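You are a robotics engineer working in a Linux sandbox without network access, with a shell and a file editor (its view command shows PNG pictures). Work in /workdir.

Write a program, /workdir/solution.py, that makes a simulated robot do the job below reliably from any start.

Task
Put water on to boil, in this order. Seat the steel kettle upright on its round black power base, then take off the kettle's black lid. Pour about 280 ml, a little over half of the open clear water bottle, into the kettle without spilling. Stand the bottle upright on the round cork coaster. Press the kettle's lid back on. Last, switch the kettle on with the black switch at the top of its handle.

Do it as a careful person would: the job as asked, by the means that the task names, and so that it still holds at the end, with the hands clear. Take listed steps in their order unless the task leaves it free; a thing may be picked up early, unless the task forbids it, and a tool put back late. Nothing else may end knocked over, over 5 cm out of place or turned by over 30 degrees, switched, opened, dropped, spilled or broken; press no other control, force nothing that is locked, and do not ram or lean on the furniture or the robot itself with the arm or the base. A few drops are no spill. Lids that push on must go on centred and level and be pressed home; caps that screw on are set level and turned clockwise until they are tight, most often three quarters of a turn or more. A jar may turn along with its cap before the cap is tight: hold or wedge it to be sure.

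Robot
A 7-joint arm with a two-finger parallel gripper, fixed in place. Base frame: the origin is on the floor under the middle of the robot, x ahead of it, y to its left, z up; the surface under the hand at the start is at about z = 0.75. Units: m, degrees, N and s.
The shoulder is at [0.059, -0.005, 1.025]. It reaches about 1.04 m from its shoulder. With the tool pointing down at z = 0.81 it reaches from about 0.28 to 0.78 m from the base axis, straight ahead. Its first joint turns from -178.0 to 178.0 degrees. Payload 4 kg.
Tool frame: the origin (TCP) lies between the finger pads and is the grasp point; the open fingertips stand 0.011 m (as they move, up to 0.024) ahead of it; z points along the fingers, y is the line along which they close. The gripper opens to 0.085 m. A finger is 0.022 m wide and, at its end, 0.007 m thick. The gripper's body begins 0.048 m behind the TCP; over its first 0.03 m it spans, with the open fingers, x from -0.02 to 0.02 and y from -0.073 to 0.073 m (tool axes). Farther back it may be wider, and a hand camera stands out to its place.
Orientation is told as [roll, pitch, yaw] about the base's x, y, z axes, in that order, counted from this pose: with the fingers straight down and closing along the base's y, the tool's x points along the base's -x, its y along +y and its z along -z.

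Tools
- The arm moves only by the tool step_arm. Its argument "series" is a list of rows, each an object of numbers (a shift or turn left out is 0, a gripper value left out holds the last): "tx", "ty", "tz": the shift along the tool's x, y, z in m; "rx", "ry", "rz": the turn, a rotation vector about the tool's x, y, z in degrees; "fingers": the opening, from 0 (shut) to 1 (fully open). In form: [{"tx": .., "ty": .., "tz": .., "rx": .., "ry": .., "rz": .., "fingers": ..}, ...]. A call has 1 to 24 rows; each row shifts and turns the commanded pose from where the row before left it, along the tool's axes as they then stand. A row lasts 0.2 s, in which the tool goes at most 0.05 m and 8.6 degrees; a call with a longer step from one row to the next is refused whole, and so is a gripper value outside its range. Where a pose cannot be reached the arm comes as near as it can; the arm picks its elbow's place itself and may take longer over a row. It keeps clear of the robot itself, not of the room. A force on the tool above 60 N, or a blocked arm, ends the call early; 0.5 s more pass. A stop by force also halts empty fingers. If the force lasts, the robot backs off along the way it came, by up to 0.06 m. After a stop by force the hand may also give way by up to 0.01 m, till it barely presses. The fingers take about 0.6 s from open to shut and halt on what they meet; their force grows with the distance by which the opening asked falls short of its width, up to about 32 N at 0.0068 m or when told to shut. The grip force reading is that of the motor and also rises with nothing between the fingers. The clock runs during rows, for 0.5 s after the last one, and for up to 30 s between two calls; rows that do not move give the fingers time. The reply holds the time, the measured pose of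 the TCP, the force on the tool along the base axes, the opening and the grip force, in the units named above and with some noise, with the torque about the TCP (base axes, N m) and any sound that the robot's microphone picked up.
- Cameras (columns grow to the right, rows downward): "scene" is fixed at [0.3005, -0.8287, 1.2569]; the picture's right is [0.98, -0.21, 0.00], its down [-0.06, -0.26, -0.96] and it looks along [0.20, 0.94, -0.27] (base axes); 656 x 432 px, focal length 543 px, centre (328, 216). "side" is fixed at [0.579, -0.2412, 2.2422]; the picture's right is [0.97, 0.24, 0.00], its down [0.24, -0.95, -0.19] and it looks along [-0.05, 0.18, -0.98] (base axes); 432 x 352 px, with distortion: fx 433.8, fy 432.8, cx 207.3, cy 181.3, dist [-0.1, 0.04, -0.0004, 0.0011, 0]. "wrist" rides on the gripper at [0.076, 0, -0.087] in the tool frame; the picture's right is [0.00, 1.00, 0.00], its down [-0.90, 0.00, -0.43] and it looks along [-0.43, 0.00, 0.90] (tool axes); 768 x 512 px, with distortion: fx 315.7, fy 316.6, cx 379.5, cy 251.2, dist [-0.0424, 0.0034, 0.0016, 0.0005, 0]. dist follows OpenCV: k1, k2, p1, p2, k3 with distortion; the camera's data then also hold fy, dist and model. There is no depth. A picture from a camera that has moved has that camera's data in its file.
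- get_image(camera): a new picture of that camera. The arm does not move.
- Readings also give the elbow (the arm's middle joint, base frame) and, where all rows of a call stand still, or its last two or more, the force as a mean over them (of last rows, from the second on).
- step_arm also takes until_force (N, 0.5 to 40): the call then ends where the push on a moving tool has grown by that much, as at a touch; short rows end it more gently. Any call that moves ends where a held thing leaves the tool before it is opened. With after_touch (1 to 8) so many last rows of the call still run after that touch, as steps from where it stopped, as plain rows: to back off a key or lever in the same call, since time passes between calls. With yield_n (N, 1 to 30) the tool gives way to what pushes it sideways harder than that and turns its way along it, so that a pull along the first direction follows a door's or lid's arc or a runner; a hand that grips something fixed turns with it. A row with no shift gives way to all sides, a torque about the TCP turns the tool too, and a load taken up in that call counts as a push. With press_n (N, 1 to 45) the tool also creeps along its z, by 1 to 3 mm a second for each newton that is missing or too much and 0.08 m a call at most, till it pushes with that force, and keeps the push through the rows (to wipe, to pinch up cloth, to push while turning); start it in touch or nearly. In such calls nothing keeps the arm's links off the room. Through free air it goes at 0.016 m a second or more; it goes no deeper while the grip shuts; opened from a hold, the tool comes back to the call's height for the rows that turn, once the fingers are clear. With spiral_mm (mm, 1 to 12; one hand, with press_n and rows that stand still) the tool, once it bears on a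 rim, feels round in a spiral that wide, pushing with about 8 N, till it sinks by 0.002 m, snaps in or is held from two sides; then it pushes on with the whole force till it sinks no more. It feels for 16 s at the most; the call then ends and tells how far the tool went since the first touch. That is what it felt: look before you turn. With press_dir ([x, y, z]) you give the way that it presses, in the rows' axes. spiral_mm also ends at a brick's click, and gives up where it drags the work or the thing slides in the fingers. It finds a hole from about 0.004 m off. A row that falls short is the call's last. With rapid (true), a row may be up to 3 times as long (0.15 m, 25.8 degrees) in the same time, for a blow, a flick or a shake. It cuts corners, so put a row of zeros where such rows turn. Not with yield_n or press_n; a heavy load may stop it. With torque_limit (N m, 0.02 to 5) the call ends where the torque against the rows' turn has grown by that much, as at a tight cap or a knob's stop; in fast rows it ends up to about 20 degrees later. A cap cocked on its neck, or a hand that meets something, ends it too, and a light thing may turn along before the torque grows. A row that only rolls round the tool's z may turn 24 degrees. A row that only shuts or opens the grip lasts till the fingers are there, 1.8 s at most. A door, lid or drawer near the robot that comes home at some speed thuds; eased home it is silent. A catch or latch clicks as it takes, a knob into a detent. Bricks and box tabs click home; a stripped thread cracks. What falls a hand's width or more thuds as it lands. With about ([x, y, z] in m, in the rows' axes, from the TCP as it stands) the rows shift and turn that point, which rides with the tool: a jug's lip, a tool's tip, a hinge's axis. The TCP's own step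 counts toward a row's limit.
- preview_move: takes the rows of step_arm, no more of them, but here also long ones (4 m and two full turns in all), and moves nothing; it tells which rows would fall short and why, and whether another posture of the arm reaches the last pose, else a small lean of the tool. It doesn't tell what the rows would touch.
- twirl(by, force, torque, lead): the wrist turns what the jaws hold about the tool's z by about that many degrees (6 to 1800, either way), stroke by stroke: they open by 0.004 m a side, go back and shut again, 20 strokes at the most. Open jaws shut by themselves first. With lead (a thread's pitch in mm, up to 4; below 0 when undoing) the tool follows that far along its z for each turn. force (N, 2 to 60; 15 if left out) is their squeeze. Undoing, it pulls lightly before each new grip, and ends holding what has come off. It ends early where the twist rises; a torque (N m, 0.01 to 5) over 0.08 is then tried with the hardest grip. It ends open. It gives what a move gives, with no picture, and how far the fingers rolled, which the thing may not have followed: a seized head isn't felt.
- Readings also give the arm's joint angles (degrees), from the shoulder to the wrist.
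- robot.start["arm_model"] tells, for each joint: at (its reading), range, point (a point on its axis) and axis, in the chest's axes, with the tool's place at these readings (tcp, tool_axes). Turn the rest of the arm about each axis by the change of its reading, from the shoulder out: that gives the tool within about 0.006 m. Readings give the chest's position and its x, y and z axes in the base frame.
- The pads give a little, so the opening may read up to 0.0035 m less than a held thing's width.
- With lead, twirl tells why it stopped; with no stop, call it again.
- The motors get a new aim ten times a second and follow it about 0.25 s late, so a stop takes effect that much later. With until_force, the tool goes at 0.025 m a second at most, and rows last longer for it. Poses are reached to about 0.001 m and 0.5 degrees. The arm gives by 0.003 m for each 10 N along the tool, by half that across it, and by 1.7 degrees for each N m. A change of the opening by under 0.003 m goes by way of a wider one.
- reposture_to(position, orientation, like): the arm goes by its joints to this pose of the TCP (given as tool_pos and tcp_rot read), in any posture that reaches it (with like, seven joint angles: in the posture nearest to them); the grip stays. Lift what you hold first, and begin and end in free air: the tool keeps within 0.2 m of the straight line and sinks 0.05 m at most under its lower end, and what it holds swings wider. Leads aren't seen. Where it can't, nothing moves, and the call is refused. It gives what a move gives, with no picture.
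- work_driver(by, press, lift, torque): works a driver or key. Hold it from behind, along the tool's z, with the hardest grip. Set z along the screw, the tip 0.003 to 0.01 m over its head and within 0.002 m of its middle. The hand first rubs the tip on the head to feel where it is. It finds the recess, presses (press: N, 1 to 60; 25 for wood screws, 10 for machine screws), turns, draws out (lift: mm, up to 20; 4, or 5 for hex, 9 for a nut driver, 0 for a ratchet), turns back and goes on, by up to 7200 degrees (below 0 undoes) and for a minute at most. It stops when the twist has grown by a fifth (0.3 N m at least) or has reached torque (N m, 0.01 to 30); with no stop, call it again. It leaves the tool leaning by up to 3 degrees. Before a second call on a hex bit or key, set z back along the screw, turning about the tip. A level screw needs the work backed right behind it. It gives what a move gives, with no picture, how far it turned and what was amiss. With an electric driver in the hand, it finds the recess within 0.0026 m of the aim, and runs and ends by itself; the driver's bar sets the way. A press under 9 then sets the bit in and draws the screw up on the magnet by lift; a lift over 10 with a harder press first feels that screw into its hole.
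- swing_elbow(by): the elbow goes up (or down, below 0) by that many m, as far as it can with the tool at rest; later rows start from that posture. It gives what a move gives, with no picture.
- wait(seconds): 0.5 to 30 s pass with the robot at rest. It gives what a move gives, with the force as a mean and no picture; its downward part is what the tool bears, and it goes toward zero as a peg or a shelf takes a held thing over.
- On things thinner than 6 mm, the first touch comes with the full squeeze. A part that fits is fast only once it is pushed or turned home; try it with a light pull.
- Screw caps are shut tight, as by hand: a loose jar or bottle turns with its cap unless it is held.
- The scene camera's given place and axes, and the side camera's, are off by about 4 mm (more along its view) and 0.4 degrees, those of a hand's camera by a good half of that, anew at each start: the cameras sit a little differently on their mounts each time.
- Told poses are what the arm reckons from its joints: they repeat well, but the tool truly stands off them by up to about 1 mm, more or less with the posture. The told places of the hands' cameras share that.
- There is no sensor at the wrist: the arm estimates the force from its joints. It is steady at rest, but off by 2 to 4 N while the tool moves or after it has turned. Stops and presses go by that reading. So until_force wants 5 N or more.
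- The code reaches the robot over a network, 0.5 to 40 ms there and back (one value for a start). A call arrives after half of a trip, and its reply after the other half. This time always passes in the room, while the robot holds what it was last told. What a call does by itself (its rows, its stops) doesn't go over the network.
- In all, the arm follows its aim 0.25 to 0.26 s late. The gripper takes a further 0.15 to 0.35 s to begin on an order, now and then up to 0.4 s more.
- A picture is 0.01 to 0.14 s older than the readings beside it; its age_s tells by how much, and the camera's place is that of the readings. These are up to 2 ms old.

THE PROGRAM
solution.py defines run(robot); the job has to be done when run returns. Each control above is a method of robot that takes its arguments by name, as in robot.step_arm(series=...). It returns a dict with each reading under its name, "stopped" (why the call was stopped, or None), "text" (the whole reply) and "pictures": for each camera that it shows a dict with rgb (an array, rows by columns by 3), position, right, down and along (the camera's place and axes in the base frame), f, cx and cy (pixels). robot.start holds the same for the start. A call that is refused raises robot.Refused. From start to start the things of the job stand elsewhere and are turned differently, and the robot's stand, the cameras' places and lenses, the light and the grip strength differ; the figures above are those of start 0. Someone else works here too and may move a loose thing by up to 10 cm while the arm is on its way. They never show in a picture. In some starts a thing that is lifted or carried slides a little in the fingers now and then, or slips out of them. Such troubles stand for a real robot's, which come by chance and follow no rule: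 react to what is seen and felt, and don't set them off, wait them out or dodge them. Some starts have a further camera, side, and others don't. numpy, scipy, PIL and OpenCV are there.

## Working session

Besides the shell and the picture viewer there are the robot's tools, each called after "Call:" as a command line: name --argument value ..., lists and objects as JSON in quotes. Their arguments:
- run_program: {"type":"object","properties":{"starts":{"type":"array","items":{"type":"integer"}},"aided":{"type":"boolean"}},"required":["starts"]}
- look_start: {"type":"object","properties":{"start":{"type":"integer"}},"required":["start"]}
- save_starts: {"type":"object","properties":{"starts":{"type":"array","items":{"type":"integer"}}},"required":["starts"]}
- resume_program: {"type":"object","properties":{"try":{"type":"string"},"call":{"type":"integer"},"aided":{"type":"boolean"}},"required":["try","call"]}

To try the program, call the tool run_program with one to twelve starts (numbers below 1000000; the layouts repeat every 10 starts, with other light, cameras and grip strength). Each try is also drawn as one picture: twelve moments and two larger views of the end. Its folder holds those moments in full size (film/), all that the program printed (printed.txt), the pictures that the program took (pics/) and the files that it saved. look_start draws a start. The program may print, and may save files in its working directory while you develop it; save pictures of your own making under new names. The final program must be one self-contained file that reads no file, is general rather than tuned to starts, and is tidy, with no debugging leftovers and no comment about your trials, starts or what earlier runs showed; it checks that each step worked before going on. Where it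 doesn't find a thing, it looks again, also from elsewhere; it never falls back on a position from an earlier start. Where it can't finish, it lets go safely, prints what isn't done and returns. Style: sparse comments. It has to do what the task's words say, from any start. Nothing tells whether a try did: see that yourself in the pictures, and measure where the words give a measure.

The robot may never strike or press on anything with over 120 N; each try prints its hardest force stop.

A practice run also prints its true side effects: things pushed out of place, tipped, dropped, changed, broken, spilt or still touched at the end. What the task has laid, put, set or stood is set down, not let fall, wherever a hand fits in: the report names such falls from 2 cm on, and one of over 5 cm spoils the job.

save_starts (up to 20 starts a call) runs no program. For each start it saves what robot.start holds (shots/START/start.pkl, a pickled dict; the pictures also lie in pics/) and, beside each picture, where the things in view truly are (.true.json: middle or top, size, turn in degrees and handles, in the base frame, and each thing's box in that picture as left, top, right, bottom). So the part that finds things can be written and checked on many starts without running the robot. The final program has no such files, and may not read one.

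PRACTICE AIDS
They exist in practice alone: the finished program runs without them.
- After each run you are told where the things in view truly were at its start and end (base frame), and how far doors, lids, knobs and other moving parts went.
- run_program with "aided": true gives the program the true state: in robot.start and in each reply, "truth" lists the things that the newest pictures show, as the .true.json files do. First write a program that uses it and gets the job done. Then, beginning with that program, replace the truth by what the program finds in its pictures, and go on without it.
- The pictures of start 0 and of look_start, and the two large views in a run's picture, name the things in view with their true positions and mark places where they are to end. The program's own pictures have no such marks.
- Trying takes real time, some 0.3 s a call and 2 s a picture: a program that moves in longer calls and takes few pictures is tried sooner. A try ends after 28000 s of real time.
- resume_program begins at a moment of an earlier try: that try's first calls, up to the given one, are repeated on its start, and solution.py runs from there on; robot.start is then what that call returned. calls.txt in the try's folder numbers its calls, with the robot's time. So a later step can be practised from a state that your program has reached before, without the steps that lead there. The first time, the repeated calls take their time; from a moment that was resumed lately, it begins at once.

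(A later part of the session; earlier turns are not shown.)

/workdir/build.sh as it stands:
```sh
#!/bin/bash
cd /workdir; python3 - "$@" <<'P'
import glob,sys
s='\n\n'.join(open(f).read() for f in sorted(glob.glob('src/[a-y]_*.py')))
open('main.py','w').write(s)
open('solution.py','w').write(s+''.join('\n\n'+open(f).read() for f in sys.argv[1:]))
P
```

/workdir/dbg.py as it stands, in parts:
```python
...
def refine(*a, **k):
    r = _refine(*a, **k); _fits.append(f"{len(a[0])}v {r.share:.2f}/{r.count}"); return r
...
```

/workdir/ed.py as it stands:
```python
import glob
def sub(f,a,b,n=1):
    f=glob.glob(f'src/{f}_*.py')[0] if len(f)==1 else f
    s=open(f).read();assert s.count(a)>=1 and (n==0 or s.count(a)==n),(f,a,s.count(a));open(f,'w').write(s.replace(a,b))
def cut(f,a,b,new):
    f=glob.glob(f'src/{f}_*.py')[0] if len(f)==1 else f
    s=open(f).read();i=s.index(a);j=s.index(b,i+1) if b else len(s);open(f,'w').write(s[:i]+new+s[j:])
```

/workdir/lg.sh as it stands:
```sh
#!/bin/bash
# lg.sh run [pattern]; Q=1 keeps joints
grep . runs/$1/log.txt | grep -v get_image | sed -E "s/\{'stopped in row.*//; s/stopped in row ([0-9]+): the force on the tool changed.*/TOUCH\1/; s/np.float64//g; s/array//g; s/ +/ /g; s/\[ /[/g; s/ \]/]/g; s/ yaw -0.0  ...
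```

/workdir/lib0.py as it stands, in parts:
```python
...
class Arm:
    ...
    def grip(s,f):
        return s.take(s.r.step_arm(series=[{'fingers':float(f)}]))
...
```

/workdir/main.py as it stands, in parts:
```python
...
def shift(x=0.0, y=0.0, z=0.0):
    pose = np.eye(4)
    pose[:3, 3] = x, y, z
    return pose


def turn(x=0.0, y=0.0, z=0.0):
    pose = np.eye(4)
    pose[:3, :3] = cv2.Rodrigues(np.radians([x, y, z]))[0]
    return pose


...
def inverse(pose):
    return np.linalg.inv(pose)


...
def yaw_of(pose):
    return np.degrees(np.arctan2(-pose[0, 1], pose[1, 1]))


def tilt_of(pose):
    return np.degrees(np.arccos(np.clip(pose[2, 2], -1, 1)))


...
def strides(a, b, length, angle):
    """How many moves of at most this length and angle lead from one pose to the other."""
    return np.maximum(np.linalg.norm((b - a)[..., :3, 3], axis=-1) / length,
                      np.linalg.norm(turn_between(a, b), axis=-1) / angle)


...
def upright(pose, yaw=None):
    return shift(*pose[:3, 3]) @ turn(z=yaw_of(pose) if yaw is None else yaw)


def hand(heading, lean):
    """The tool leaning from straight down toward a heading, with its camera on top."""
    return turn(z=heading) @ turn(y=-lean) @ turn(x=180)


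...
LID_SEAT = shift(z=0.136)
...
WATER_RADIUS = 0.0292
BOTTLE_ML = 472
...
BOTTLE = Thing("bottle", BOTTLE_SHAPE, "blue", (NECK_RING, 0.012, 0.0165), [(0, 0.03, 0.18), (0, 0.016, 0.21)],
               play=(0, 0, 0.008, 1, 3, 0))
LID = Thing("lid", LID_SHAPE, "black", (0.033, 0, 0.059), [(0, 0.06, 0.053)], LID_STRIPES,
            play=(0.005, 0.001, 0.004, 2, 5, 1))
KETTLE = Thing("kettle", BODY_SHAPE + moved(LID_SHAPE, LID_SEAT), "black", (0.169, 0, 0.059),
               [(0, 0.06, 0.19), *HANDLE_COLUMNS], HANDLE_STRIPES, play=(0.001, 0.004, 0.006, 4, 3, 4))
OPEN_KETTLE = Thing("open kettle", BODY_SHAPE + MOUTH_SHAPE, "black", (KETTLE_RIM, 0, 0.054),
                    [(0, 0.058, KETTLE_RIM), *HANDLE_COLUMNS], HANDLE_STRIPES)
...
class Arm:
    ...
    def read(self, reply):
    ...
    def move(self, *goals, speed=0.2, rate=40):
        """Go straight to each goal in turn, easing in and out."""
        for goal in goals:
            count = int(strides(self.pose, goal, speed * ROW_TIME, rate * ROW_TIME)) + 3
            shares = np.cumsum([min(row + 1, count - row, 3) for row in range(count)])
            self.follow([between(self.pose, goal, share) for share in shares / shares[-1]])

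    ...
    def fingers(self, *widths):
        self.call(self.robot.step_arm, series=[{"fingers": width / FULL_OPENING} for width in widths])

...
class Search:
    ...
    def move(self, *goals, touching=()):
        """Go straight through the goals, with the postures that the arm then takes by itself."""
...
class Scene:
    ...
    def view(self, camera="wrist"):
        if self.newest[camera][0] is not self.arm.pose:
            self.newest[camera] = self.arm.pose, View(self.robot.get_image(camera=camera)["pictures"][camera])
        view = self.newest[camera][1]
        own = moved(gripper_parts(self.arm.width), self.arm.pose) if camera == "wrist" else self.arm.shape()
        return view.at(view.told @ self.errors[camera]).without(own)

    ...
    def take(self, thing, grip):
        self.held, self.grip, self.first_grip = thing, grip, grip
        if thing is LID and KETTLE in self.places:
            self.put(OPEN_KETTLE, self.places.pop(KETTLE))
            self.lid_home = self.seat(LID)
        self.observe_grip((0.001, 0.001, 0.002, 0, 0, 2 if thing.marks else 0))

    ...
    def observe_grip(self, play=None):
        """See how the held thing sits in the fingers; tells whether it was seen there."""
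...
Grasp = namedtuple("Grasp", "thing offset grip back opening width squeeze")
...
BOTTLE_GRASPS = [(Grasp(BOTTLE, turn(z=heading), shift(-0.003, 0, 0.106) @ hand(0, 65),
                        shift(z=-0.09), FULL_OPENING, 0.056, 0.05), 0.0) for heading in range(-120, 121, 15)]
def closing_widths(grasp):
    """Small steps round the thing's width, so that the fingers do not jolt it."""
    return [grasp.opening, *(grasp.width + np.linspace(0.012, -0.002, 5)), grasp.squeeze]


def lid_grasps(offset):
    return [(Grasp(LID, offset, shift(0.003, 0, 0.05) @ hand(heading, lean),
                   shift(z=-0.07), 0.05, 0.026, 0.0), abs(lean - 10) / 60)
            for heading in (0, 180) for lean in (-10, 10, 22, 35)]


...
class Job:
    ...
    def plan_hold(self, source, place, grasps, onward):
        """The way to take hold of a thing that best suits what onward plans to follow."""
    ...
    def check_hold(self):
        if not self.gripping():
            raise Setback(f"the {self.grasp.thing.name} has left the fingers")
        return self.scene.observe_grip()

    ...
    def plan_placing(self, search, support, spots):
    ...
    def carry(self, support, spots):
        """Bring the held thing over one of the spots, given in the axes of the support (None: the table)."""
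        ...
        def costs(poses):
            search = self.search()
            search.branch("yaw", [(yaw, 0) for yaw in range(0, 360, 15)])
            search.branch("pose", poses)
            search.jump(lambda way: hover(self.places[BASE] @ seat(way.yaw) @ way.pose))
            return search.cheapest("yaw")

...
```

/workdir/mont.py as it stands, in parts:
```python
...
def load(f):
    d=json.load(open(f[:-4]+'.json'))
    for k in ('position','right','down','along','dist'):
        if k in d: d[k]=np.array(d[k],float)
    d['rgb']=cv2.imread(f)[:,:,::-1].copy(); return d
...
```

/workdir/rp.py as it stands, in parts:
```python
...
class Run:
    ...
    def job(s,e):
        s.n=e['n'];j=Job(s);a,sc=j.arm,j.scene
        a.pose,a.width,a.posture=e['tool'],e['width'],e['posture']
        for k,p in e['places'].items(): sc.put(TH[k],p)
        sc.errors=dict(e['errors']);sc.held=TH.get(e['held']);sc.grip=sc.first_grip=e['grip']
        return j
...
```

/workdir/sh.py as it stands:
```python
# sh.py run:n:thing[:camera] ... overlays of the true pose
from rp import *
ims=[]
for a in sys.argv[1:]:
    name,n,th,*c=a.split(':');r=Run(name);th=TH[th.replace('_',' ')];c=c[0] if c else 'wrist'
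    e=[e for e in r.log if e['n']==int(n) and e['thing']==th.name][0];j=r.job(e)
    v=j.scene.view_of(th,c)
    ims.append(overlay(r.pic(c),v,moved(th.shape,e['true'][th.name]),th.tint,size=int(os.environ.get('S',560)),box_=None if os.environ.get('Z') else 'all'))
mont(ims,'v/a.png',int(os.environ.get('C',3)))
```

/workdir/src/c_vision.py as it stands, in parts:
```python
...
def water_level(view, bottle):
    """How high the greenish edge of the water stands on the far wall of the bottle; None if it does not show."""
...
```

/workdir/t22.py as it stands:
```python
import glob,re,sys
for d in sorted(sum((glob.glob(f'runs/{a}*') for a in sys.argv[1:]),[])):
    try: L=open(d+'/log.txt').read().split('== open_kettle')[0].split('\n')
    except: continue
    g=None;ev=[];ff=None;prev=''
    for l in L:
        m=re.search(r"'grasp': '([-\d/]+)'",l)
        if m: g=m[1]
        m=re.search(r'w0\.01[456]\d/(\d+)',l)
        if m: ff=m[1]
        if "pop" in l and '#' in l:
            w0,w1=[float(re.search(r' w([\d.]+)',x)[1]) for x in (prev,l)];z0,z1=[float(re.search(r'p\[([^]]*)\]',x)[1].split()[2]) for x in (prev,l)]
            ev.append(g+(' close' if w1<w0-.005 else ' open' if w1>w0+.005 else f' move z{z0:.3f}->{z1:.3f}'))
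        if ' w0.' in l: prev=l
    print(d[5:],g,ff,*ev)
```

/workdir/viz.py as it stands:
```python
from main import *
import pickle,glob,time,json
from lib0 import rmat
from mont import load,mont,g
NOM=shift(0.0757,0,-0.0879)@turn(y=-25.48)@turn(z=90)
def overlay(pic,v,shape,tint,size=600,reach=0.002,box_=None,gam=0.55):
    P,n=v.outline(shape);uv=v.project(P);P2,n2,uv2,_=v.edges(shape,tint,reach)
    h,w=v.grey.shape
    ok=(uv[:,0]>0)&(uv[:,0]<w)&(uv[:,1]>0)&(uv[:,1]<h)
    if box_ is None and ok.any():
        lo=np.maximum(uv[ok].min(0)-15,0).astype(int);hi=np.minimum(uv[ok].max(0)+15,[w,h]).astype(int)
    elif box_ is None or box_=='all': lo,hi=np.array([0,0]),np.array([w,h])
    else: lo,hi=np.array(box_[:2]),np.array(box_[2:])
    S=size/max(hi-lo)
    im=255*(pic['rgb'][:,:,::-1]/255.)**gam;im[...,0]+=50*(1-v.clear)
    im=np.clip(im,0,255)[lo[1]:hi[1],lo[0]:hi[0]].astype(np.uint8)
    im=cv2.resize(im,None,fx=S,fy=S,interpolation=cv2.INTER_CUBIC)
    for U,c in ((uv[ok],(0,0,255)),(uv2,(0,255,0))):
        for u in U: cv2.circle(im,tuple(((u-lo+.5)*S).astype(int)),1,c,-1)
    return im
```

```bash
cd /workdir && cat > t31.py <<'E'
from rp import *
r=Run('022_start127');e=[e for e in r.log if e['thing']=='lid'][-1];j=r.job(e);sc=j.scene
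print({k.name:(p[:3,3],round(yaw_of(p))) for k,p in sc.places.items()})
def wrapm(n):
    old=getattr(Search,n)
    def f(s,*a,**k):
        n0=len(s.ways)
        try: return old(s,*a,**k)
        finally: print(n,n0,len(s.ways),s.costs.min().round(2), [(round(yaw_of(w.grip@turn(x=180))),round(180-tilt_of(w.grip)),p.round().astype(int).tolist()) for w,p in list(zip(s.ways,s.postures))[:12]] if len(s.ways)<13 and hasattr(s.ways[0],'entry') else '')
    setattr(Search,n,f)
wrapm('jump');wrapm('move')
try: j.plan_hold(LID,sc.places[LID],lid_grasps(np.eye(4)),lambda s:j.plan_placing(s,OPEN_KETTLE,[(LID_SEAT,0)]))
except Setback as w: print(w)
E
python3 t31.py
```

```text
{'base': (array([0.7397, 0.0209, 0.75  ]), 0), 'bottle': (array([ 0.311 , -0.0735,  0.756 ]), -105), 'coaster': (array([ 0.3115, -0.0853,  0.75  ]), 0), 'open kettle': (array([0.7405, 0.0214, 0.763 ]), -135), 'lid': (array([0.6918, 0.3531, 0.75  ]), -31)}
jump 8 5 2.34 [(0, 35, [57, 55, 50, 31, -9, 87, -62]), (0, 35, [36, 58, -50, 28, -103, -100, 98]), (0, 35, [40, 54, -25, 29, -125, -94, 101]), (0, 35, [46, 53, 0, 29, -146, -89, 105]), (0, 35, [52, 53, 25, 30, -167, -87, 111])]
move 5 5 3.16 [(0, 35, [64, 65, 49, 57, -11, 57, -69]), (0, 35, [29, 67, -48, 55, -100, -82, 73]), (0, 35, [37, 61, -23, 55, -121, -71, 77]), (0, 35, [47, 59, 2, 56, -143, -62, 86]), (0, 35, [56, 60, 26, 57, -166, -57, 98])]
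move 5 5 3.65 [(0, 35, [60, 70, 47, 55, -12, 52, -68]), (0, 35, [27, 72, -46, 53, -97, -77, 73]), (0, 35, [35, 67, -21, 54, -119, -65, 78]), (0, 35, [44, 65, 3, 54, -142, -57, 86]), (0, 35, [52, 66, 25, 55, -167, -52, 98])]
move 10 10 4.16 [(0, 35, [42, 54, 0, 37, -146, -80, 102]), (0, 35, [36, 56, -25, 37, -125, -85, 97]), (0, 35, [30, 61, -50, 36, -103, -93, 93]), (0, 35, [42, 54, -1, 31, -146, -84, 106]), (0, 35, [37, 56, -25, 31, -125, -89, 101]), (0, 35, [32, 60, -50, 30, -103, -95, 98]), (0, 35, [50, 55, 24, 38, -167, -77, 110]), (0, 35, [49, 55, 24, 32, -167, -82, 112]), (0, 35, [56, 58, 49, 38, -9, 76, -62]), (0, 35, [54, 57, 49, 32, -9, 82, -61])]
move 10 10 inf [(0, 35, [19, 74, 5, -3, -156, -128, 62]), (0, 35, [20, 74, -21, -4, -129, -128, 61]), (0, 35, [21, 73, -45, -5, -101, -127, 63]), (0, 35, [22, 78, 1, -17, -146, -134, 73]), (0, 35, [26, 77, -21, -17, -119, -131, 75]), (0, 35, [29, 74, -42, -18, -92, -128, 79]), (0, 35, [17, 73, 31, -2, -180, -128, 65]), (0, 35, [17, 78, 26, -18, -173, -136, 71]), (0, 35, [17, 72, 56, -2, -21, 129, -113]), (0, 35, [13, 74, 52, -17, -19, 137, -111])]
no safe way within reach was found
```

```bash
cd /workdir && for r in 022_start121 022_start129; do W=135 ./lg.sh $r | grep -B4 -A14 'Setback' | grep -v plan; echo; done; python3 t22.py 022
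```

```text
 #145 t241.7 step10 p[.713 -.0267 .8699] F[-1.5 .4 -.4] w0.0264/23 T[.713 -.028 .846]/150/0 
 grip lid [1v .95/92 1v .95/92] slid [.5 -.4 -.] rot [-.1 -.1 -.1] tilt .5 ERR [.5 .5 -.1] dyaw -.2 tt 0
 #147 t244.6 step8 p[.7119 -.0271 1.0098] F[-.8 -.5 -1.1] w0.0000/19 T[.838 -.08 .777]/-171/2 thud stopped in row 8: the held thing lef
Setback: the arm stopped: stopped in row 8: the held thing left the tool; the commanded pose is now the measured one.
== recover t=244.6
 #148 t246.7 step6 p[.7119 -.027 1.0098] F[-1. -.5 -.8] w0.0505/0 T[.838 -.08 .777]/-171/2 
 #149 t248.6 step7 p[.6767 -.0073 1.0672] F[-.4 1.3 -.9] w0.0505/0 T[.838 -.08 .777]/-171/2 
 #150 t249.7 step3 p[.6766 -.0069 1.0701] F[-1. 1.1 -.6] w0.0505/0 T[.838 -.08 .777]/-171/2 
== find_astray t=249.7
 #151 t253.2 repo0 p[.4999 -.0207 1.2004] F[-.7 .4 -1.1] w0.0505/0 T[.838 -.08 .777]/-171/2 
 obs lid [1v .00/0 ..13.. 1v .95/54] [.8407 -.0794 .75] yaw -165.0 ERR [.3 -.1 -1.] dyaw 6.0 tt 2
== close_kettle t=253.2
 #155 t255.3 repo0 p[.4963 .0602 1.1996] F[. -.5 -1.] w0.0505/0 T[.838 -.08 .777]/-171/2 
 obs open kettle [1v .94/101 ..7.. 3v .86/202] [.8346 .1021 .763] yaw 164.8 ERR [-. .3 .] dyaw -.2 tt 0
 obs lid [1v .95/55 ..7.. 3v .84/130] [.8405 -.0794 .75] yaw -166.4 ERR [.2 .1 -1.] dyaw 4.6 tt 2

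 grip lid [1v 1.00/66 1v 1.00/66] slid [.6 .3 2.6] rot [-. -.1 .1] tilt .1 ERR [-.8 1.3 -1.5] dyaw -.2 tt 0
 #59 t95.3 step8 p[.6278 .1962 1.0208] F[-1.8 5.2 -2.] w0.0265/39 T[.629 .196 .996]/-180/0 
 grip lid [1v 1.00/104 1v 1.00/104] slid [.5 .4 2.6] rot [-.1 -.2 .1] tilt .3 ERR [-.3 .7 -1.8] dyaw .2 tt 0
 #61 t98.2 step12 p[.6286 .1943 .8541] F[-1.2 5.6 -1.] w0.0000/32 T[.755 .183 .776]/-164/0 stopped in row 11: the held thing left the t
Setback: the arm stopped: stopped in row 11: the held thing left the tool; the commanded pose is now the measured one.
== recover t=98.2
 #62 t100.3 step6 p[.6289 .1939 .8555] F[-1.3 5.3 -.5] w0.0499/0 T[.755 .183 .776]/-164/0 
 #63 t102.4 step8 p[.6023 .1946 .9201] F[-1.3 5. -.8] w0.0499/0 T[.755 .183 .776]/-164/0 
 #64 t104.9 step10 p[.6032 .1943 1.0699] F[-2.2 5.4 -.9] w0.0499/0 T[.755 .183 .776]/-164/0 
== find_astray t=104.9
 #65 t106.9 repo0 p[.4774 .1462 1.2] F[-2.2 4. -.6] w0.0499/0 T[.755 .183 .776]/-164/0 
 obs lid [1v .00/0 ..12.. 1v .97/57] [.7548 .1848 .75] yaw -165.0 ERR [-2.5 1.2 .] dyaw -1.0 tt 0
== open_kettle t=106.9
 #69 t109.3 repo0 p[.5002 -.0019 1.2] F[-2.1 5.5 .] w0.0499/0 T[.755 .183 .776]/-164/0 
 obs open kettle [1v .78/61 ..7.. 1v .79/61] [.7527 -.002 .763] yaw 166.5 ERR [-1.9 1.1 .] dyaw 1.5 tt 0
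 obs bottle [1v .96/24 ..3.. 3v 1.00/50] [.7494 -.2061 .75] ERR [-.6 1.9 .5] tt 0
 obs coaster [1v 1.00/11 ..6.. 1v 1.00/11] [.3023 -.1009 .75] ERR [1.3 -1.9 .]

022_start115 -90/58 20
022_start120 90/58 None
022_start121 -90/58 24
022_start122 -90/58 36
022_start123 -90/58 25
022_start124 -90/58 20
022_start126 -90/58 35
022_start127 90/58 36
022_start128 90/58 20
022_start129 -90/58 36
```

```bash
cd /workdir && cat mkexp.py; cat e2.py | head -30; W=135 ./lg.sh 022_start129 '#5[2-9]'; W=135 ./lg.sh 022_start121 '#1(3[7-9]|4[0-5])'; W=135 ./lg.sh 022_start127 '#8[0-7]'
```

```text
# mkexp.py run call expfile : solution.py that rebuilds the job at that call and runs exp(job, robot)
import sys,os,pickle,base64,zlib
os.system('./build.sh dbg.py')
from rp import *
r=Run(sys.argv[1]);n=int(sys.argv[2]);later=[e for e in r.log if e['n']>=n];e=[e for e in r.log if e['n']<=n][-1]
if os.environ.get('NEXT'): e=later[0]
st={k:r.start[k] for k in ('arm_model','chest position','chest axes')}
def plain(x): return {k:plain(v) for k,v in x.items()} if isinstance(x,dict) else x.tolist() if isinstance(x,np.ndarray) else x
D=plain(dict(st=st,cams=list(r.start['pictures']),places=e['places'],errors=e['errors'],held=e['held'],grip=e['grip'],T=e['T']))
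open('solution.py','a').write(f'''
_D={D!r}
def _run(robot):
    _T.update(_D['T']); s = robot.wait(seconds=0.5)
    robot.start = {{**s, **_D['st'], 'pictures': {{c: robot.get_image(camera=c)['pictures'][c] for c in _D['cams']}}}}
    job = Job(robot); sc = job.scene; TH = {{t.name: t for t in (KETTLE, OPEN_KETTLE, LID, BASE, COASTER, BOTTLE)}}
    for k, p in _D['places'].items(): sc.put(TH[k], np.array(p))
    sc.errors = {{k: np.array(v) for k, v in _D['errors'].items()}}
    if _D['held']:
        sc.held, sc.grip = TH[_D['held']], np.array(_D['grip']); sc.first_grip = sc.grip
        job.grasp = min((g for g, _ in LOOP_GRASPS + BOTTLE_GRASPS + lid_grasps(np.eye(4)) if g.thing is sc.held), key=lambda g: strides(g.grip, sc.grip, .01, 5))
    exp(job, robot)
'''+open(sys.argv[3]).read())
def weigh(job, up):
    arm = job.arm; w = []
    def f(): arm.call(arm.robot.wait, seconds=1); return -arm.force[2]
    for k in range(16):
        arm.move(up); a = f(); arm.feel(shift(z=-0.03) @ up, 5); arm.fingers(*closing_widths(job.grasp)[-2:0:-1]); b = f(); arm.fingers(*closing_widths(job.grasp)[2:]); w += [a, b]
        up = at_height(up, arm.pose[2, 3] + 0.01)
    arm.move(up); w.append(f()); w = np.array(w); d = (w[:-2:2] + w[2::2]) / 2 - w[1::2]
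    print('W', d.mean().round(3), (d.std() / 4).round(3), d.round(1))
def exp(job, robot):
    global POUR_ANGLE
    POUR_ANGLE = 88.0
    p = job.arm.pose
    weigh(job, shift(z=-0.009) @ p); job.arm.move(p); job.check_hold()
    job.pick = lambda *a: None
    job.pour()
    job.lower(job.carry(COASTER, COASTER_SPOTS))
    p = job.arm.pose
    weigh(job, shift(z=0.01) @ p); job.set_down(COASTER, COASTER_SPOTS)
 #52 t87.5 step6 p[.7508 -.0014 .95] F[-3.1 4.6 -1.5] w0.0265/40 T[.752 -.002 .925]/165/0 
 #54 t90.1 step10 p[.7508 -.0003 1.0204] F[-2.1 5.8 -2.3] w0.0265/39 T[.753 -.001 .995]/165/0 pop 
 #56 t91.6 step3 p[.7508 -.0004 1.02] F[-2.1 5.8 -2.] w0.0265/39 T[.753 -.001 .995]/165/0 
 #57 t93.1 step5 p[.7129 .0592 1.0201] F[-2.4 6.1 -.4] w0.0265/39 T[.715 .058 .995]/170/0 
 #59 t95.3 step8 p[.6278 .1962 1.0208] F[-1.8 5.2 -2.] w0.0265/39 T[.629 .196 .996]/-180/0 
 #137 t231.0 step1 p[.6784 -.0062 1.0701] F[-1.7 .6 .2] w0.0505/0 T[.295 .037 .86]/53/0 
 #139 t233.4 step8 p[.6774 -.006 .8572] F[-.7 .5 .6] w0.0505/0 T[.295 .037 .86]/53/0 
 #141 t235.0 step4 p[.6866 -.0106 .8431] F[-2.9 -.1 .5] w0.0505/0 T[.713 -.027 .776]/150/0 
 #142 t236.7 step6 p[.7127 -.0262 .8001] F[-1.3 -.9 .] w0.0505/0 T[.713 -.027 .776]/150/0 
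 #143 t239.0 step6 p[.7126 -.0261 .8002] F[-2. -.6 -.4] w0.0264/23 T[.713 -.027 .776]/150/0 
 #145 t241.7 step10 p[.713 -.0267 .8699] F[-1.5 .4 -.4] w0.0264/23 T[.713 -.028 .846]/150/0 
 #80 t164.4 step6 p[.7389 .0186 .9492] F[-4.5 -5. -3.4] w0.0264/38 T[.739 .019 .925]/-135/0 
 #82 t167.1 step10 p[.7388 .0191 1.0197] F[-4.9 -5.8 -3.5] w0.0264/38 T[.739 .019 .995]/-135/0 pop 
 #84 t168.5 step3 p[.7388 .0189 1.0193] F[-4.4 -5. -2.4] w0.0264/38 T[.739 .019 .995]/-135/0 
 #85 t169.8 step4 p[.7183 .0713 1.0207] F[-3.6 -5.5 -2.5] w0.0264/38 T[.718 .071 .996]/-124/1 
 #87 t172.9 step8 p[.6601 .221 1.0189] F[-4.3 -5.3 -1.6] w0.0000/32 T[.693 .352 .779]/-41/3 thud stopped in row 8: the held thing left 
```

```bash
cd /workdir && cat > e3.py <<'E'
def exp(job, robot):
    arm, sc = job.arm, job.scene
    g = min((g for g, _ in lid_grasps(np.eye(4))), key=lambda g: strides(sc.places[LID] @ g.grip, arm.pose, .01, 5))
    job.grasp = g
    arm.fingers(0.038, 0.0345, 0.031, 0.0278, 0.0245, 0.0245)
    sc.take(LID, g.grip); arm.move(shift(z=.07) @ arm.pose, speed=.05); job.check_hold()
    job.carry(OPEN_KETTLE, [(LID_SEAT, 0)])
E
python3 mkexp.py 022_start121 142 e3.py
```

```text
(no output)
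```

Call:
resume_program --try "022_start121" --call 142 --aided true

```text
start 121: the program ran to its end; ended at 247 s after 10 calls; force stops 0; side effects: none; picture: runs/023_start121/film.png
truly, at the start (base frame, m): steel kettle middle [0.557, 0.095, 0.839], turned 148.0 degrees; kettle base top [0.833, 0.102, 0.763], turned 167.0 degrees; water bottle middle [0.689, -0.306, 0.854], turned -54.0 degrees; coaster top [0.296, 0.047, 0.756], turned -152.0 degrees; kettle switch middle [0.501, 0.13, 0.93], turned to 0.0 degrees (shut 0.0, open 14.0)
truly, at the end (base frame, m): steel kettle middle [0.808, 0.109, 0.852], turned 165.0 degrees; water bottle middle [0.295, 0.037, 0.86], turned 53.0 degrees; coaster top [0.296, 0.047, 0.756], turned -152.0 degrees; kettle switch middle [0.744, 0.126, 0.943], turned to -0.0 degrees (shut 0.0, open 14.0); kettle lid middle [0.677, -0.017, 0.773], turned -20.0 degrees; kettle base middle [0.833, 0.102, 0.761], turned -116.0 degrees; bottle cap middle [0.64, -0.21, 0.757], turned -90.0 degrees; kettle cord middle [0.918, -0.035, 0.76]; socket lead middle [1.025, -0.177, 0.865]; mug middle [0.565, -0.35, 0.797], turned -125.0 degrees
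truly, parts that move: kettle switch turns from 0 (shut) to 14 (open) degrees: 0 at the start, 0 to 0 on the way, -0 at the end; cutlery drawer slides from 0 (shut) to 310 (open) mm: 0 at the start, 0 to 0 on the way, 0 at the end
Traceback (most recent call last):
<run_path>.Setback: the arm stopped: stopped in row 1: the held thing left the tool; the commanded pose is now the measured one

END t 246.9 calls 10 switch -0.0
```

```bash
cd /workdir && W=170 ./lg.sh $(ls runs | tail -1)
```

```text
 #1 t238.9 wait0 p[.7125 -.0258 .7999] F[-2.1 .3 -.3] w0.0505/0 
 #5 t241.2 step6 p[.7125 -.0258 .8] F[-2.3 .4 -.2] w0.0264/4 T[.713 -.027 .776]/150/0 
 grip lid [1v 1.00/97 1v 1.00/97] slid [.5 -.4 -.1] rot [. . -.1] tilt .1 ERR [.2 .3 .1] dyaw -.0 tt 0
 #7 t243.9 step10 p[.7126 -.026 .8698] F[-1.2 -.4 -1.1] w0.0264/5 T[.713 -.027 .845]/150/0 
 grip lid [1v .94/92 1v .94/92] slid [.7 -.3 .5] rot [-.4 . -.1] tilt .3 ERR [.6 .2 .3] dyaw -.0 tt 0
 plan cost .32 of 2 cpu .0 {grasp: 180/35, height: .865, spot: [. . .136]}
 #9 t246.2 step8 p[.7131 -.026 1.0098] F[-2.9 -.6 -.2] w0.0241/0 T[.679 -.015 .781]/-19/160 thud 
 #10 t246.9 step3 p[.7135 -.0256 1.0104] F[-2.6 -.3 .8] w0.0241/0 T[.677 -.017 .773]/-20/172 stopped in row 1: the held thing left the tool; the commanded pose is now the
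Traceback (most recent call last):
 File "solution.py", line 1555, in run
 try: _run(_Robot(robot))
 ~~~~^^^^^^^^^^^^^^^
 File "solution.py", line 1570, in _run
 exp(job, robot)
 ~~~^^^^^^^^^^^^
 File "solution.py", line 1577, in exp
 job.carry(OPEN_KETTLE, [(LID_SEAT, 0)])
 ~~~~~~~~~^^^^^^^^^^^^^^^^^^^^^^^^^^^^^^
 File "solution.py", line 1137, in carry
 self.arm.move(pose, speed=.15)
 ~~~~~~~~~~~~~^^^^^^^^^^^^^^^^^^
 File "solution.py", line 641, in move
 self.follow([between(self.pose, goal, share) for share in shares / shares[-1]])
 ~~~~~~~~~~~^^^^^^^^^^^^^^^^^^^^^^^^^^^^^^^^^^^^^^^^^^^^^^^^^^^^^^^^^^^^^^^^^^^^
 File "solution.py", line 634, in follow
 self.check(self.send(poses), poses[-1])
 ~~~~~~~~~~^^^^^^^^^^^^^^^^^^^^^^^^^^^^^
 File "solution.py", line 629, in check
 raise Setback(f"the arm stopped: {stopped}")
<run_path>.Setback: the arm stopped: stopped in row 1: the held thing left the tool; the commanded pose is now the measured one
END t 246.9 calls 10 switch -.0
```

```bash
cd /workdir && cat > e3.py <<'E'
X, LEAN, HEAD, SQ = -0.008, 22, 180, 0
def exp(job, robot):
    arm, sc = job.arm, job.scene
    g = Grasp(LID, np.eye(4), shift(X, 0, 0.05) @ hand(HEAD, LEAN), shift(z=-0.07), 0.05, 0.026, SQ)
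    job.grasp = g
    arm.move(sc.places[LID] @ g.grip)
    arm.fingers(*closing_widths(g)[1:])
    sc.take(LID, g.grip); arm.move(shift(z=.07) @ arm.pose, speed=.05); job.check_hold()
    with suppress(Setback):
        arm.move(shift(z=.14) @ arm.pose, speed=.12)
        arm.move(shift(x=-.1) @ arm.pose, speed=.12)
    arm.load(1); arm.fingers(.085); sc.view()
E
python3 mkexp.py 022_start121 142 e3.py; python3 -c "
from mont import *
import glob
f=sorted(glob.glob('runs/023_start121/film/*'));print(f[-3:])"
```

```text
['runs/023_start121/film/09_184s.png', 'runs/023_start121/film/10_208s.png', 'runs/023_start121/film/11_247s.png']
```

Call:
resume_program --try "022_start121" --call 142 --aided true

```text
start 121: the program ran to its end; ended at 252 s after 14 calls; force stops 0; side effects: none; picture: runs/024_start121/film.png
truly, at the start (base frame, m): steel kettle middle [0.557, 0.095, 0.839], turned 148.0 degrees; kettle base top [0.833, 0.102, 0.763], turned 167.0 degrees; water bottle middle [0.689, -0.306, 0.854], turned -54.0 degrees; coaster top [0.296, 0.047, 0.756], turned -152.0 degrees; kettle switch middle [0.501, 0.13, 0.93], turned to 0.0 degrees (shut 0.0, open 14.0)
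truly, at the end (base frame, m): steel kettle middle [0.808, 0.109, 0.852], turned 165.0 degrees; water bottle middle [0.295, 0.037, 0.86], turned 53.0 degrees; coaster top [0.296, 0.047, 0.756], turned -152.0 degrees; kettle switch middle [0.744, 0.126, 0.943], turned to -0.0 degrees (shut 0.0, open 14.0); kettle lid middle [0.784, -0.125, 0.773], turned -38.0 degrees; bottle cap middle [0.64, -0.21, 0.757], turned -90.0 degrees; kettle base middle [0.833, 0.102, 0.761], turned -116.0 degrees; mug middle [0.565, -0.35, 0.797], turned -125.0 degrees; kettle cord middle [0.918, -0.035, 0.76]; coaster middle [0.296, 0.047, 0.753], turned -152.0 degrees
truly, parts that move: kettle switch turns from 0 (shut) to 14 (open) degrees: 0 at the start, 0 to 0 on the way, -0 at the end; cutlery drawer slides from 0 (shut) to 310 (open) mm: 0 at the start, 0 to 0 on the way, 0 at the end
END t 252.4 calls 14 switch -0.0
```

```bash
cd /workdir && W=120 ./lg.sh $(ls runs | tail -1) '#' | tail -5
```

```text
 #8 t245.0 step10 p[.723 -.0321 .87] F[-.5 .4 -1.6] w0.0264/23 T[.714 -.027 .846]/150/0 
 #10 t247.3 step8 p[.7228 -.0317 1.0091] F[-2.2 .3 -.2] w0.0264/23 T[.714 -.027 .985]/150/0 
 #11 t249.2 step7 p[.623 -.033 1.0101] F[-1. .1 -1.1] w0.0264/23 T[.614 -.028 .986]/150/0 
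 #12 t250.7 wait0 p[.6233 -.0329 1.0098] F[-1.1 -.1 -.9] w0.0264/24 T[.614 -.028 .985]/150/0 
 #13 t252.4 step1 p[.6234 -.0329 1.0098] F[-1.2 -.2 .1] w0.0853/0 T[.784 -.125 .774]/-38/171 thud 
```

```bash
cd /workdir && sed -i 's/^X, LEAN.*/X, LEAN, HEAD, SQ = 0.003, 22, 180, 0/' e3.py && python3 mkexp.py 022_start121 142 e3.py; ls runs/024_start121/pics/*.png | tail -2
```

```text
runs/024_start121/pics/181_wrist.png
runs/024_start121/pics/187_wrist.png
```

Call:
resume_program --try "022_start121" --call 142 --aided true

```text
start 121: the program ran to its end; ended at 253 s after 14 calls; force stops 0; side effects: none; picture: runs/025_start121/film.png
truly, at the start (base frame, m): steel kettle middle [0.557, 0.095, 0.839], turned 148.0 degrees; kettle base top [0.833, 0.102, 0.763], turned 167.0 degrees; water bottle middle [0.689, -0.306, 0.854], turned -54.0 degrees; coaster top [0.296, 0.047, 0.756], turned -152.0 degrees; kettle switch middle [0.501, 0.13, 0.93], turned to 0.0 degrees (shut 0.0, open 14.0)
truly, at the end (base frame, m): steel kettle middle [0.808, 0.109, 0.852], turned 165.0 degrees; water bottle middle [0.295, 0.037, 0.86], turned 53.0 degrees; coaster top [0.296, 0.047, 0.756], turned -152.0 degrees; kettle switch middle [0.744, 0.126, 0.943], turned to -0.0 degrees (shut 0.0, open 14.0); kettle lid middle [0.735, -0.078, 0.773], turned -21.0 degrees; bottle cap middle [0.64, -0.21, 0.757], turned -90.0 degrees; kettle base middle [0.833, 0.102, 0.761], turned -116.0 degrees; mug middle [0.565, -0.35, 0.797], turned -125.0 degrees; kettle cord middle [0.918, -0.035, 0.76]; coaster middle [0.296, 0.047, 0.753], turned -152.0 degrees
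truly, parts that move: kettle switch turns from 0 (shut) to 14 (open) degrees: 0 at the start, 0 to 0 on the way, -0 at the end; cutlery drawer slides from 0 (shut) to 310 (open) mm: 0 at the start, 0 to 0 on the way, 0 at the end
END t 252.5 calls 14 switch -0.0
```

```bash
cd /workdir && W=120 ./lg.sh $(ls runs | tail -1) '#' | tail -5; python3 - <<'E'
import cv2,glob,numpy as np
f=sorted(glob.glob('runs/024_start121/pics/*wrist.png'))[-1];im=cv2.imread(f)
im=(255*(im/255.)**.5).astype(np.uint8);cv2.imwrite('v/a.png',im)
E
```

```text
 #8 t245.1 step10 p[.7124 -.0264 .8698] F[-.8 .4 -1.7] w0.0264/23 T[.713 -.027 .846]/150/0 
 #10 t247.4 step8 p[.7124 -.0257 1.0098] F[-2. .1 -.3] w0.0264/23 T[.714 -.027 .985]/150/2 
 #11 t249.3 step7 p[.6126 -.0264 1.0098] F[-1.2 -.3 -.2] w0.0264/23 T[.613 -.027 .985]/150/2 
 #12 t250.8 wait0 p[.6129 -.0263 1.0097] F[-1.5 -.3 -.3] w0.0264/24 T[.614 -.027 .985]/150/2 
 #13 t252.5 step1 p[.613 -.0263 1.0097] F[-1.4 -.3 .5] w0.0853/0 T[.735 -.078 .774]/-21/171 thud 
```

View /workdir/v/a.png

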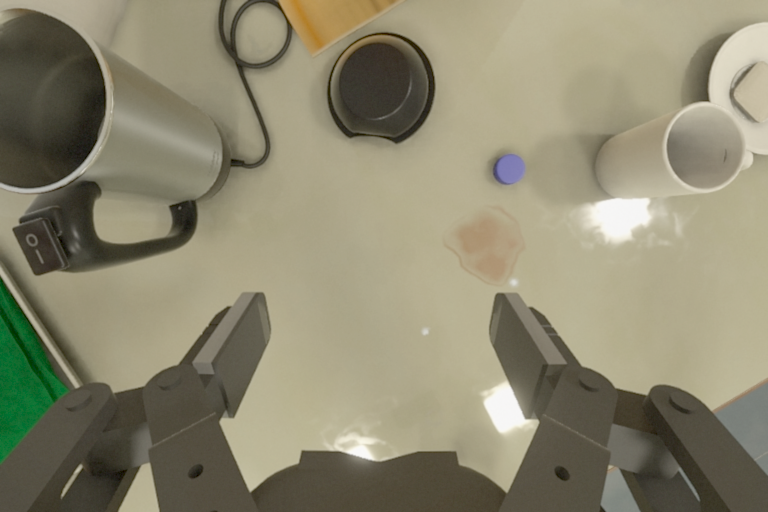

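```bash
cd /workdir && sed -i 's/^X, LEAN.*/X, LEAN, HEAD, SQ = -0.008, 35, 180, 0/' e3.py && sed -i 's/; arm.fingers(.085); sc.view()//' e3.py && python3 mkexp.py 022_start121 142 e3.py
cat > e4.py <<'E'
X, LEAN, HEAD, SQ = -0.008, 22, 180, 0
def exp(job, robot):
    arm, sc = job.arm, job.scene
    g = Grasp(LID, LID_SEAT, shift(X, 0, 0.05) @ hand(HEAD, LEAN), shift(z=-0.07), 0.05, 0.026, SQ)
    job.grasp = g
    arm.move(sc.places[KETTLE] @ LID_SEAT @ g.grip)
    arm.fingers(*closing_widths(g)[1:])
    sc.take(LID, g.grip); arm.move(shift(z=.07) @ arm.pose, speed=.05); job.check_hold()
    with suppress(Setback):
        p = arm.pose
        arm.move(p, shift(-.03, .06) @ p, shift(-.1, .2) @ p, speed=.15)
        arm.move(shift(z=-.18) @ arm.pose, speed=.1)
        arm.move(shift(z=.1) @ arm.pose, speed=.1)
    arm.load(1)
E
```

```text
(no output)
```

Call:
resume_program --try "022_start121" --call 142 --aided true

```text
start 121: the program ran to its end; ended at 251 s after 12 calls; force stops 0; side effects: kettle/cap is still touched; picture: runs/026_start121/film.png
truly, at the start (base frame, m): steel kettle middle [0.557, 0.095, 0.839], turned 148.0 degrees; kettle base top [0.833, 0.102, 0.763], turned 167.0 degrees; water bottle middle [0.689, -0.306, 0.854], turned -54.0 degrees; coaster top [0.296, 0.047, 0.756], turned -152.0 degrees; kettle switch middle [0.501, 0.13, 0.93], turned to 0.0 degrees (shut 0.0, open 14.0)
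truly, at the end (base frame, m): steel kettle middle [0.808, 0.109, 0.852], turned 165.0 degrees; water bottle middle [0.295, 0.037, 0.86], turned 53.0 degrees; coaster top [0.296, 0.047, 0.756], turned -152.0 degrees; kettle switch middle [0.744, 0.126, 0.943], turned to -0.0 degrees (shut 0.0, open 14.0); kettle lid middle [0.613, -0.027, 0.986], turned 150.0 degrees; bottle cap middle [0.64, -0.21, 0.757], turned -90.0 degrees; kettle base middle [0.833, 0.102, 0.761], turned -116.0 degrees; mug middle [0.565, -0.35, 0.797], turned -125.0 degrees; kettle cord middle [0.918, -0.035, 0.76]; coaster middle [0.296, 0.047, 0.753], turned -152.0 degrees
truly, parts that move: kettle switch turns from 0 (shut) to 14 (open) degrees: 0 at the start, 0 to 0 on the way, -0 at the end; cutlery drawer slides from 0 (shut) to 310 (open) mm: 0 at the start, 0 to 0 on the way, 0 at the end
END t 250.8 calls 12 switch -0.0
```

```bash
cd /workdir && W=120 ./lg.sh $(ls runs | tail -1) '#' | tail -4; python3 mkexp.py 022_start129 51 e4.py
```

```text
 #8 t245.2 step10 p[.7222 -.0317 .8702] F[-1.1 .4 -1.4] w0.0261/22 T[.713 -.027 .846]/150/0 
 #10 t247.4 step8 p[.7222 -.0315 1.0103] F[-1.7 .3 -.7] w0.0261/24 T[.713 -.027 .986]/150/0 
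 #11 t249.3 step7 p[.6223 -.0314 1.0112] F[-1.6 -.2 -.1] w0.0261/23 T[.613 -.027 .987]/150/0 
 #12 t250.8 wait0 p[.6224 -.0315 1.0109] F[-1.6 -.1 -.1] w0.0261/23 T[.613 -.027 .986]/150/0 
```

Call:
resume_program --try "022_start129" --call 51 --aided true

```text
start 129: the program ran to its end; ended at 103 s after 14 calls; force stops 0; side effects: none; picture: runs/027_start129/film.png
truly, at the start (base frame, m): steel kettle middle [0.602, 0.217, 0.839], turned 93.0 degrees; kettle base top [0.754, -0.004, 0.763], turned 105.0 degrees; water bottle middle [0.75, -0.208, 0.854], turned -138.0 degrees; coaster top [0.301, -0.099, 0.756], turned -85.0 degrees; kettle switch middle [0.598, 0.283, 0.93], turned to 0.0 degrees (shut 0.0, open 14.0)
truly, at the end (base frame, m): steel kettle middle [0.727, 0.002, 0.852], turned 165.0 degrees; water bottle middle [0.75, -0.208, 0.854], turned -138.0 degrees; coaster top [0.301, -0.099, 0.756], turned -85.0 degrees; kettle switch middle [0.663, 0.02, 0.943], turned to -0.0 degrees (shut 0.0, open 14.0); kettle lid middle [0.649, 0.196, 0.776], turned 170.0 degrees; kettle base middle [0.754, -0.005, 0.761], turned -178.0 degrees; kettle cord middle [0.821, 0.016, 0.765]; white tray middle [0.676, 0.479, 0.758], turned -88.0 degrees; face cloth middle [0.674, 0.492, 0.764], its own corners [[0.539, 0.446, 0.773], [0.541, 0.537, 0.773], [0.803, 0.536, 0.77], [0.8, 0.444, 0.767]], 36% lying open; bottle cap middle [0.59, -0.16, 0.757], turned -90.0 degrees; socket lead middle [0.975, -0.127, 0.865]
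truly, parts that move: kettle switch turns from 0 (shut) to 14 (open) degrees: 0 at the start, 0 to 0 on the way, -0 at the end
END t 102.7 calls 14 switch -0.0
```

```bash
cd /workdir && W=120 ./lg.sh $(ls runs | tail -1) '#' | tail -7
```

```text
 #6 t90.6 step6 p[.7606 -.0071 .9496] F[-1.8 7.9 -.2] w0.0265/39 T[.752 -.005 .925]/165/1 
 #8 t93.3 step10 p[.7604 -.0073 1.0194] F[-2.2 6.2 -.8] w0.0265/39 T[.752 -.005 .995]/165/0 pop 
 #10 t94.5 step3 p[.7603 -.0073 1.0189] F[-2. 6.5 -.7] w0.0265/40 T[.752 -.005 .994]/165/0 
 #11 t96.0 step5 p[.7304 .0529 1.0202] F[-2.1 5.5 -1.8] w0.0265/40 T[.721 .055 .995]/165/0 
 #12 t98.2 step8 p[.6613 .1934 1.0186] F[-1.1 4.9 -.8] w0.0265/40 T[.652 .196 .994]/165/0 
 #13 t101.2 step11 p[.6609 .1927 .8381] F[-2.4 5.7 -.9] w0.0000/33 T[.649 .196 .776]/170/0 thud stopped in row 11: the h
 #14 t102.7 wait0 p[.661 .1927 .8383] F[-2.4 5.8 -.9] w0.0000/33 T[.649 .196 .776]/170/0 
```

```bash
cd /workdir && cat > e_3.py <<'E'
from ed import *
sub('g','''shift(0.003, 0, 0.05) @ hand(heading, lean),
''','''shift(-0.011, 0, 0.043) @ hand(heading, lean) @ shift(z=-0.008),
''')
sub('g','''def lid_grasps(offset):
''','''def lid_grasps(offset):
    """The lid is held by its ridge, where the sides run parallel."""
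''')
E
python3 e_3.py; ./build.sh dbg.py; cat > t32.py <<'E'
from rp import *
ims=[]
for name in sys.argv[1:]:
    r=Run(os.path.basename(name));es=[e for e in r.log if e['thing']=='bottle'];gi=[i for i,e in enumerate(es) if e['kind']=='grip']
    if not gi or gi[-1]+1>=len(es): continue
    L=open(r.d+'/log.txt').read()
    top=max((es[i] for i in gi),key=lambda e:tilt_of(e['tool']@inverse(e['grip'])))
    e=es[gi[-1]+1];j=r.job(e);B=e['true']['bottle'];B=upright(B,yaw_of(j.places[BOTTLE]))
    v=j.scene.view();f=refine([v],BOTTLE,B,(0,0,.005,0,0,0),.008);l=water_level(v,f.pose)
    print(r.name,'tool tilt %.1f true %s'%(tilt_of(top['tool']@inverse(BOTTLE_GRASPS[0][0].grip)),top['T']['water bottle']['tilt']),re.findall(r'About (\d+)',L),'standing',l and round(BOTTLE_ML-1e6*np.pi*WATER_RADIUS**2*l),'dz %.1f'%((f.pose-B)[2,3]*1000))
E
python3 t32.py runs/021* runs/022*; S=700 C=2 python3 sh.py 022_start115:107:bottle
```

```text
021_start100 tool tilt 89.5 true 89 ['295'] standing None dz -0.3
021_start111 tool tilt 89.6 true 89 ['309'] standing None dz -0.0
021_start112 tool tilt 90.0 true 90 ['307'] standing None dz 1.8
021_start113 tool tilt 89.1 true 89 ['301'] standing None dz -0.3
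021_start114 tool tilt 90.0 true 90 ['315'] standing None dz -1.3
021_start115 tool tilt 39.6 true 39 [] standing None dz -0.2
021_start116 tool tilt 89.3 true 89 ['306'] standing None dz -0.6
021_start117 tool tilt 89.3 true 90 ['333'] standing None dz -0.9
021_start118 tool tilt 89.2 true 89 ['280'] standing None dz 1.2
021_start119 tool tilt 89.4 true 89 ['311'] standing None dz -0.6
022_start115 tool tilt 89.3 true 89 [] standing None dz -0.4
022_start121 tool tilt 89.3 true 89 ['294'] standing None dz 0.4
022_start122 tool tilt 89.3 true 89 ['302'] standing 351 dz 0.3
022_start123 tool tilt 89.3 true 89 ['305'] standing None dz 0.1
022_start124 tool tilt 89.4 true 90 ['307'] standing None dz 0.3
022_start126 tool tilt 89.3 true 89 ['306'] standing None dz -0.6
022_start127 tool tilt 88.5 true 88 ['279'] standing None dz -2.5
022_start128 tool tilt 89.0 true 89 ['302'] standing None dz 1.4
022_start129 tool tilt 89.2 true 89 ['303'] standing None dz -0.9
```

View /workdir/v/a.png

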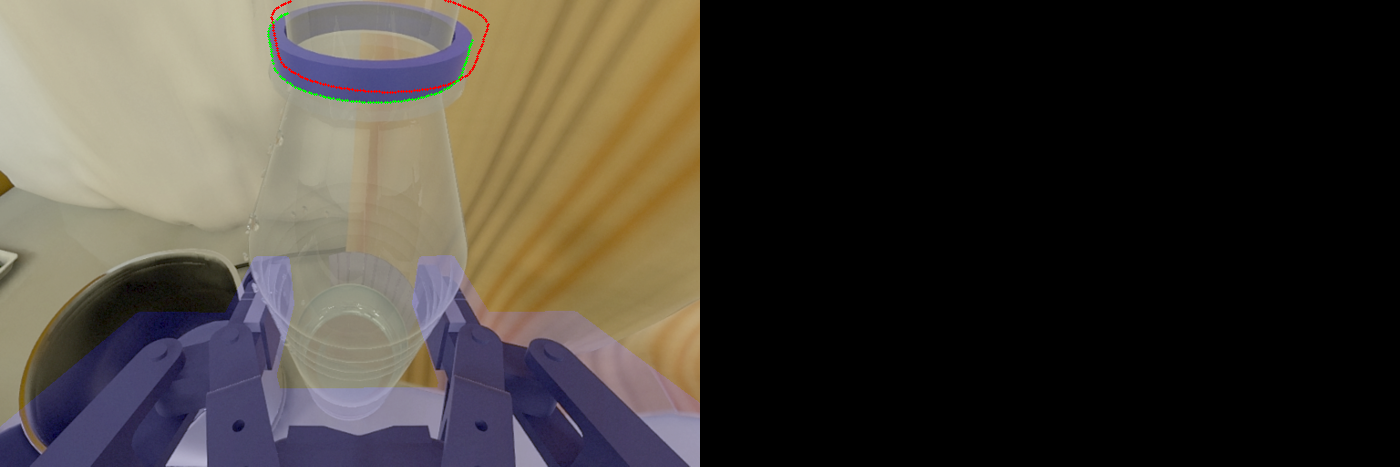

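```bash
cd /workdir && cat > t32.py <<'E'
from rp import *
for name in sys.argv[1:]:
    r=Run(os.path.basename(name));g=[e for e in r.log if e['thing']=='bottle' and e['kind']=='grip']
    if not g: continue
    k=int(np.argmax([tilt_of(e['tool']@inverse(e['grip'])) for e in g]));o=[]
    for e in g[1:3]+g[k+1:k+7]:
        j=r.job(e);j.scene.observe_grip();l=water_level(j.scene.view(),j.arm.pose@inverse(j.scene.grip))
        o.append(l and round(BOTTLE_ML-1e6*np.pi*WATER_RADIUS**2*l))
    print(r.name,*o)
E
python3 t32.py runs/021* runs/022*
```

```text
021_start100 None None None 295 298 None
021_start111 None None 306 305 306 None
021_start112 None None None 309 307 None
021_start113 None None 298 295 299 None
021_start114 None None 311 314 311 None
021_start115 None None
021_start116 None None 303 303 305 310
021_start117 None None 334 334 337 None
021_start118 None None 284 284 None None
021_start119 None None 309 310 309 None
022_start115 106 None None None None 286 286 283
022_start121 None None 294 337 None None
022_start122 None None 302 305 None None
022_start123 None None 305 307 313 None
022_start124 None None 307 311 None None
022_start126 None None 306 303 301 302
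022_start127 None None 279 283 None None
022_start128 None None 302 297 294 None
022_start129 None None 303 307 305 None
```

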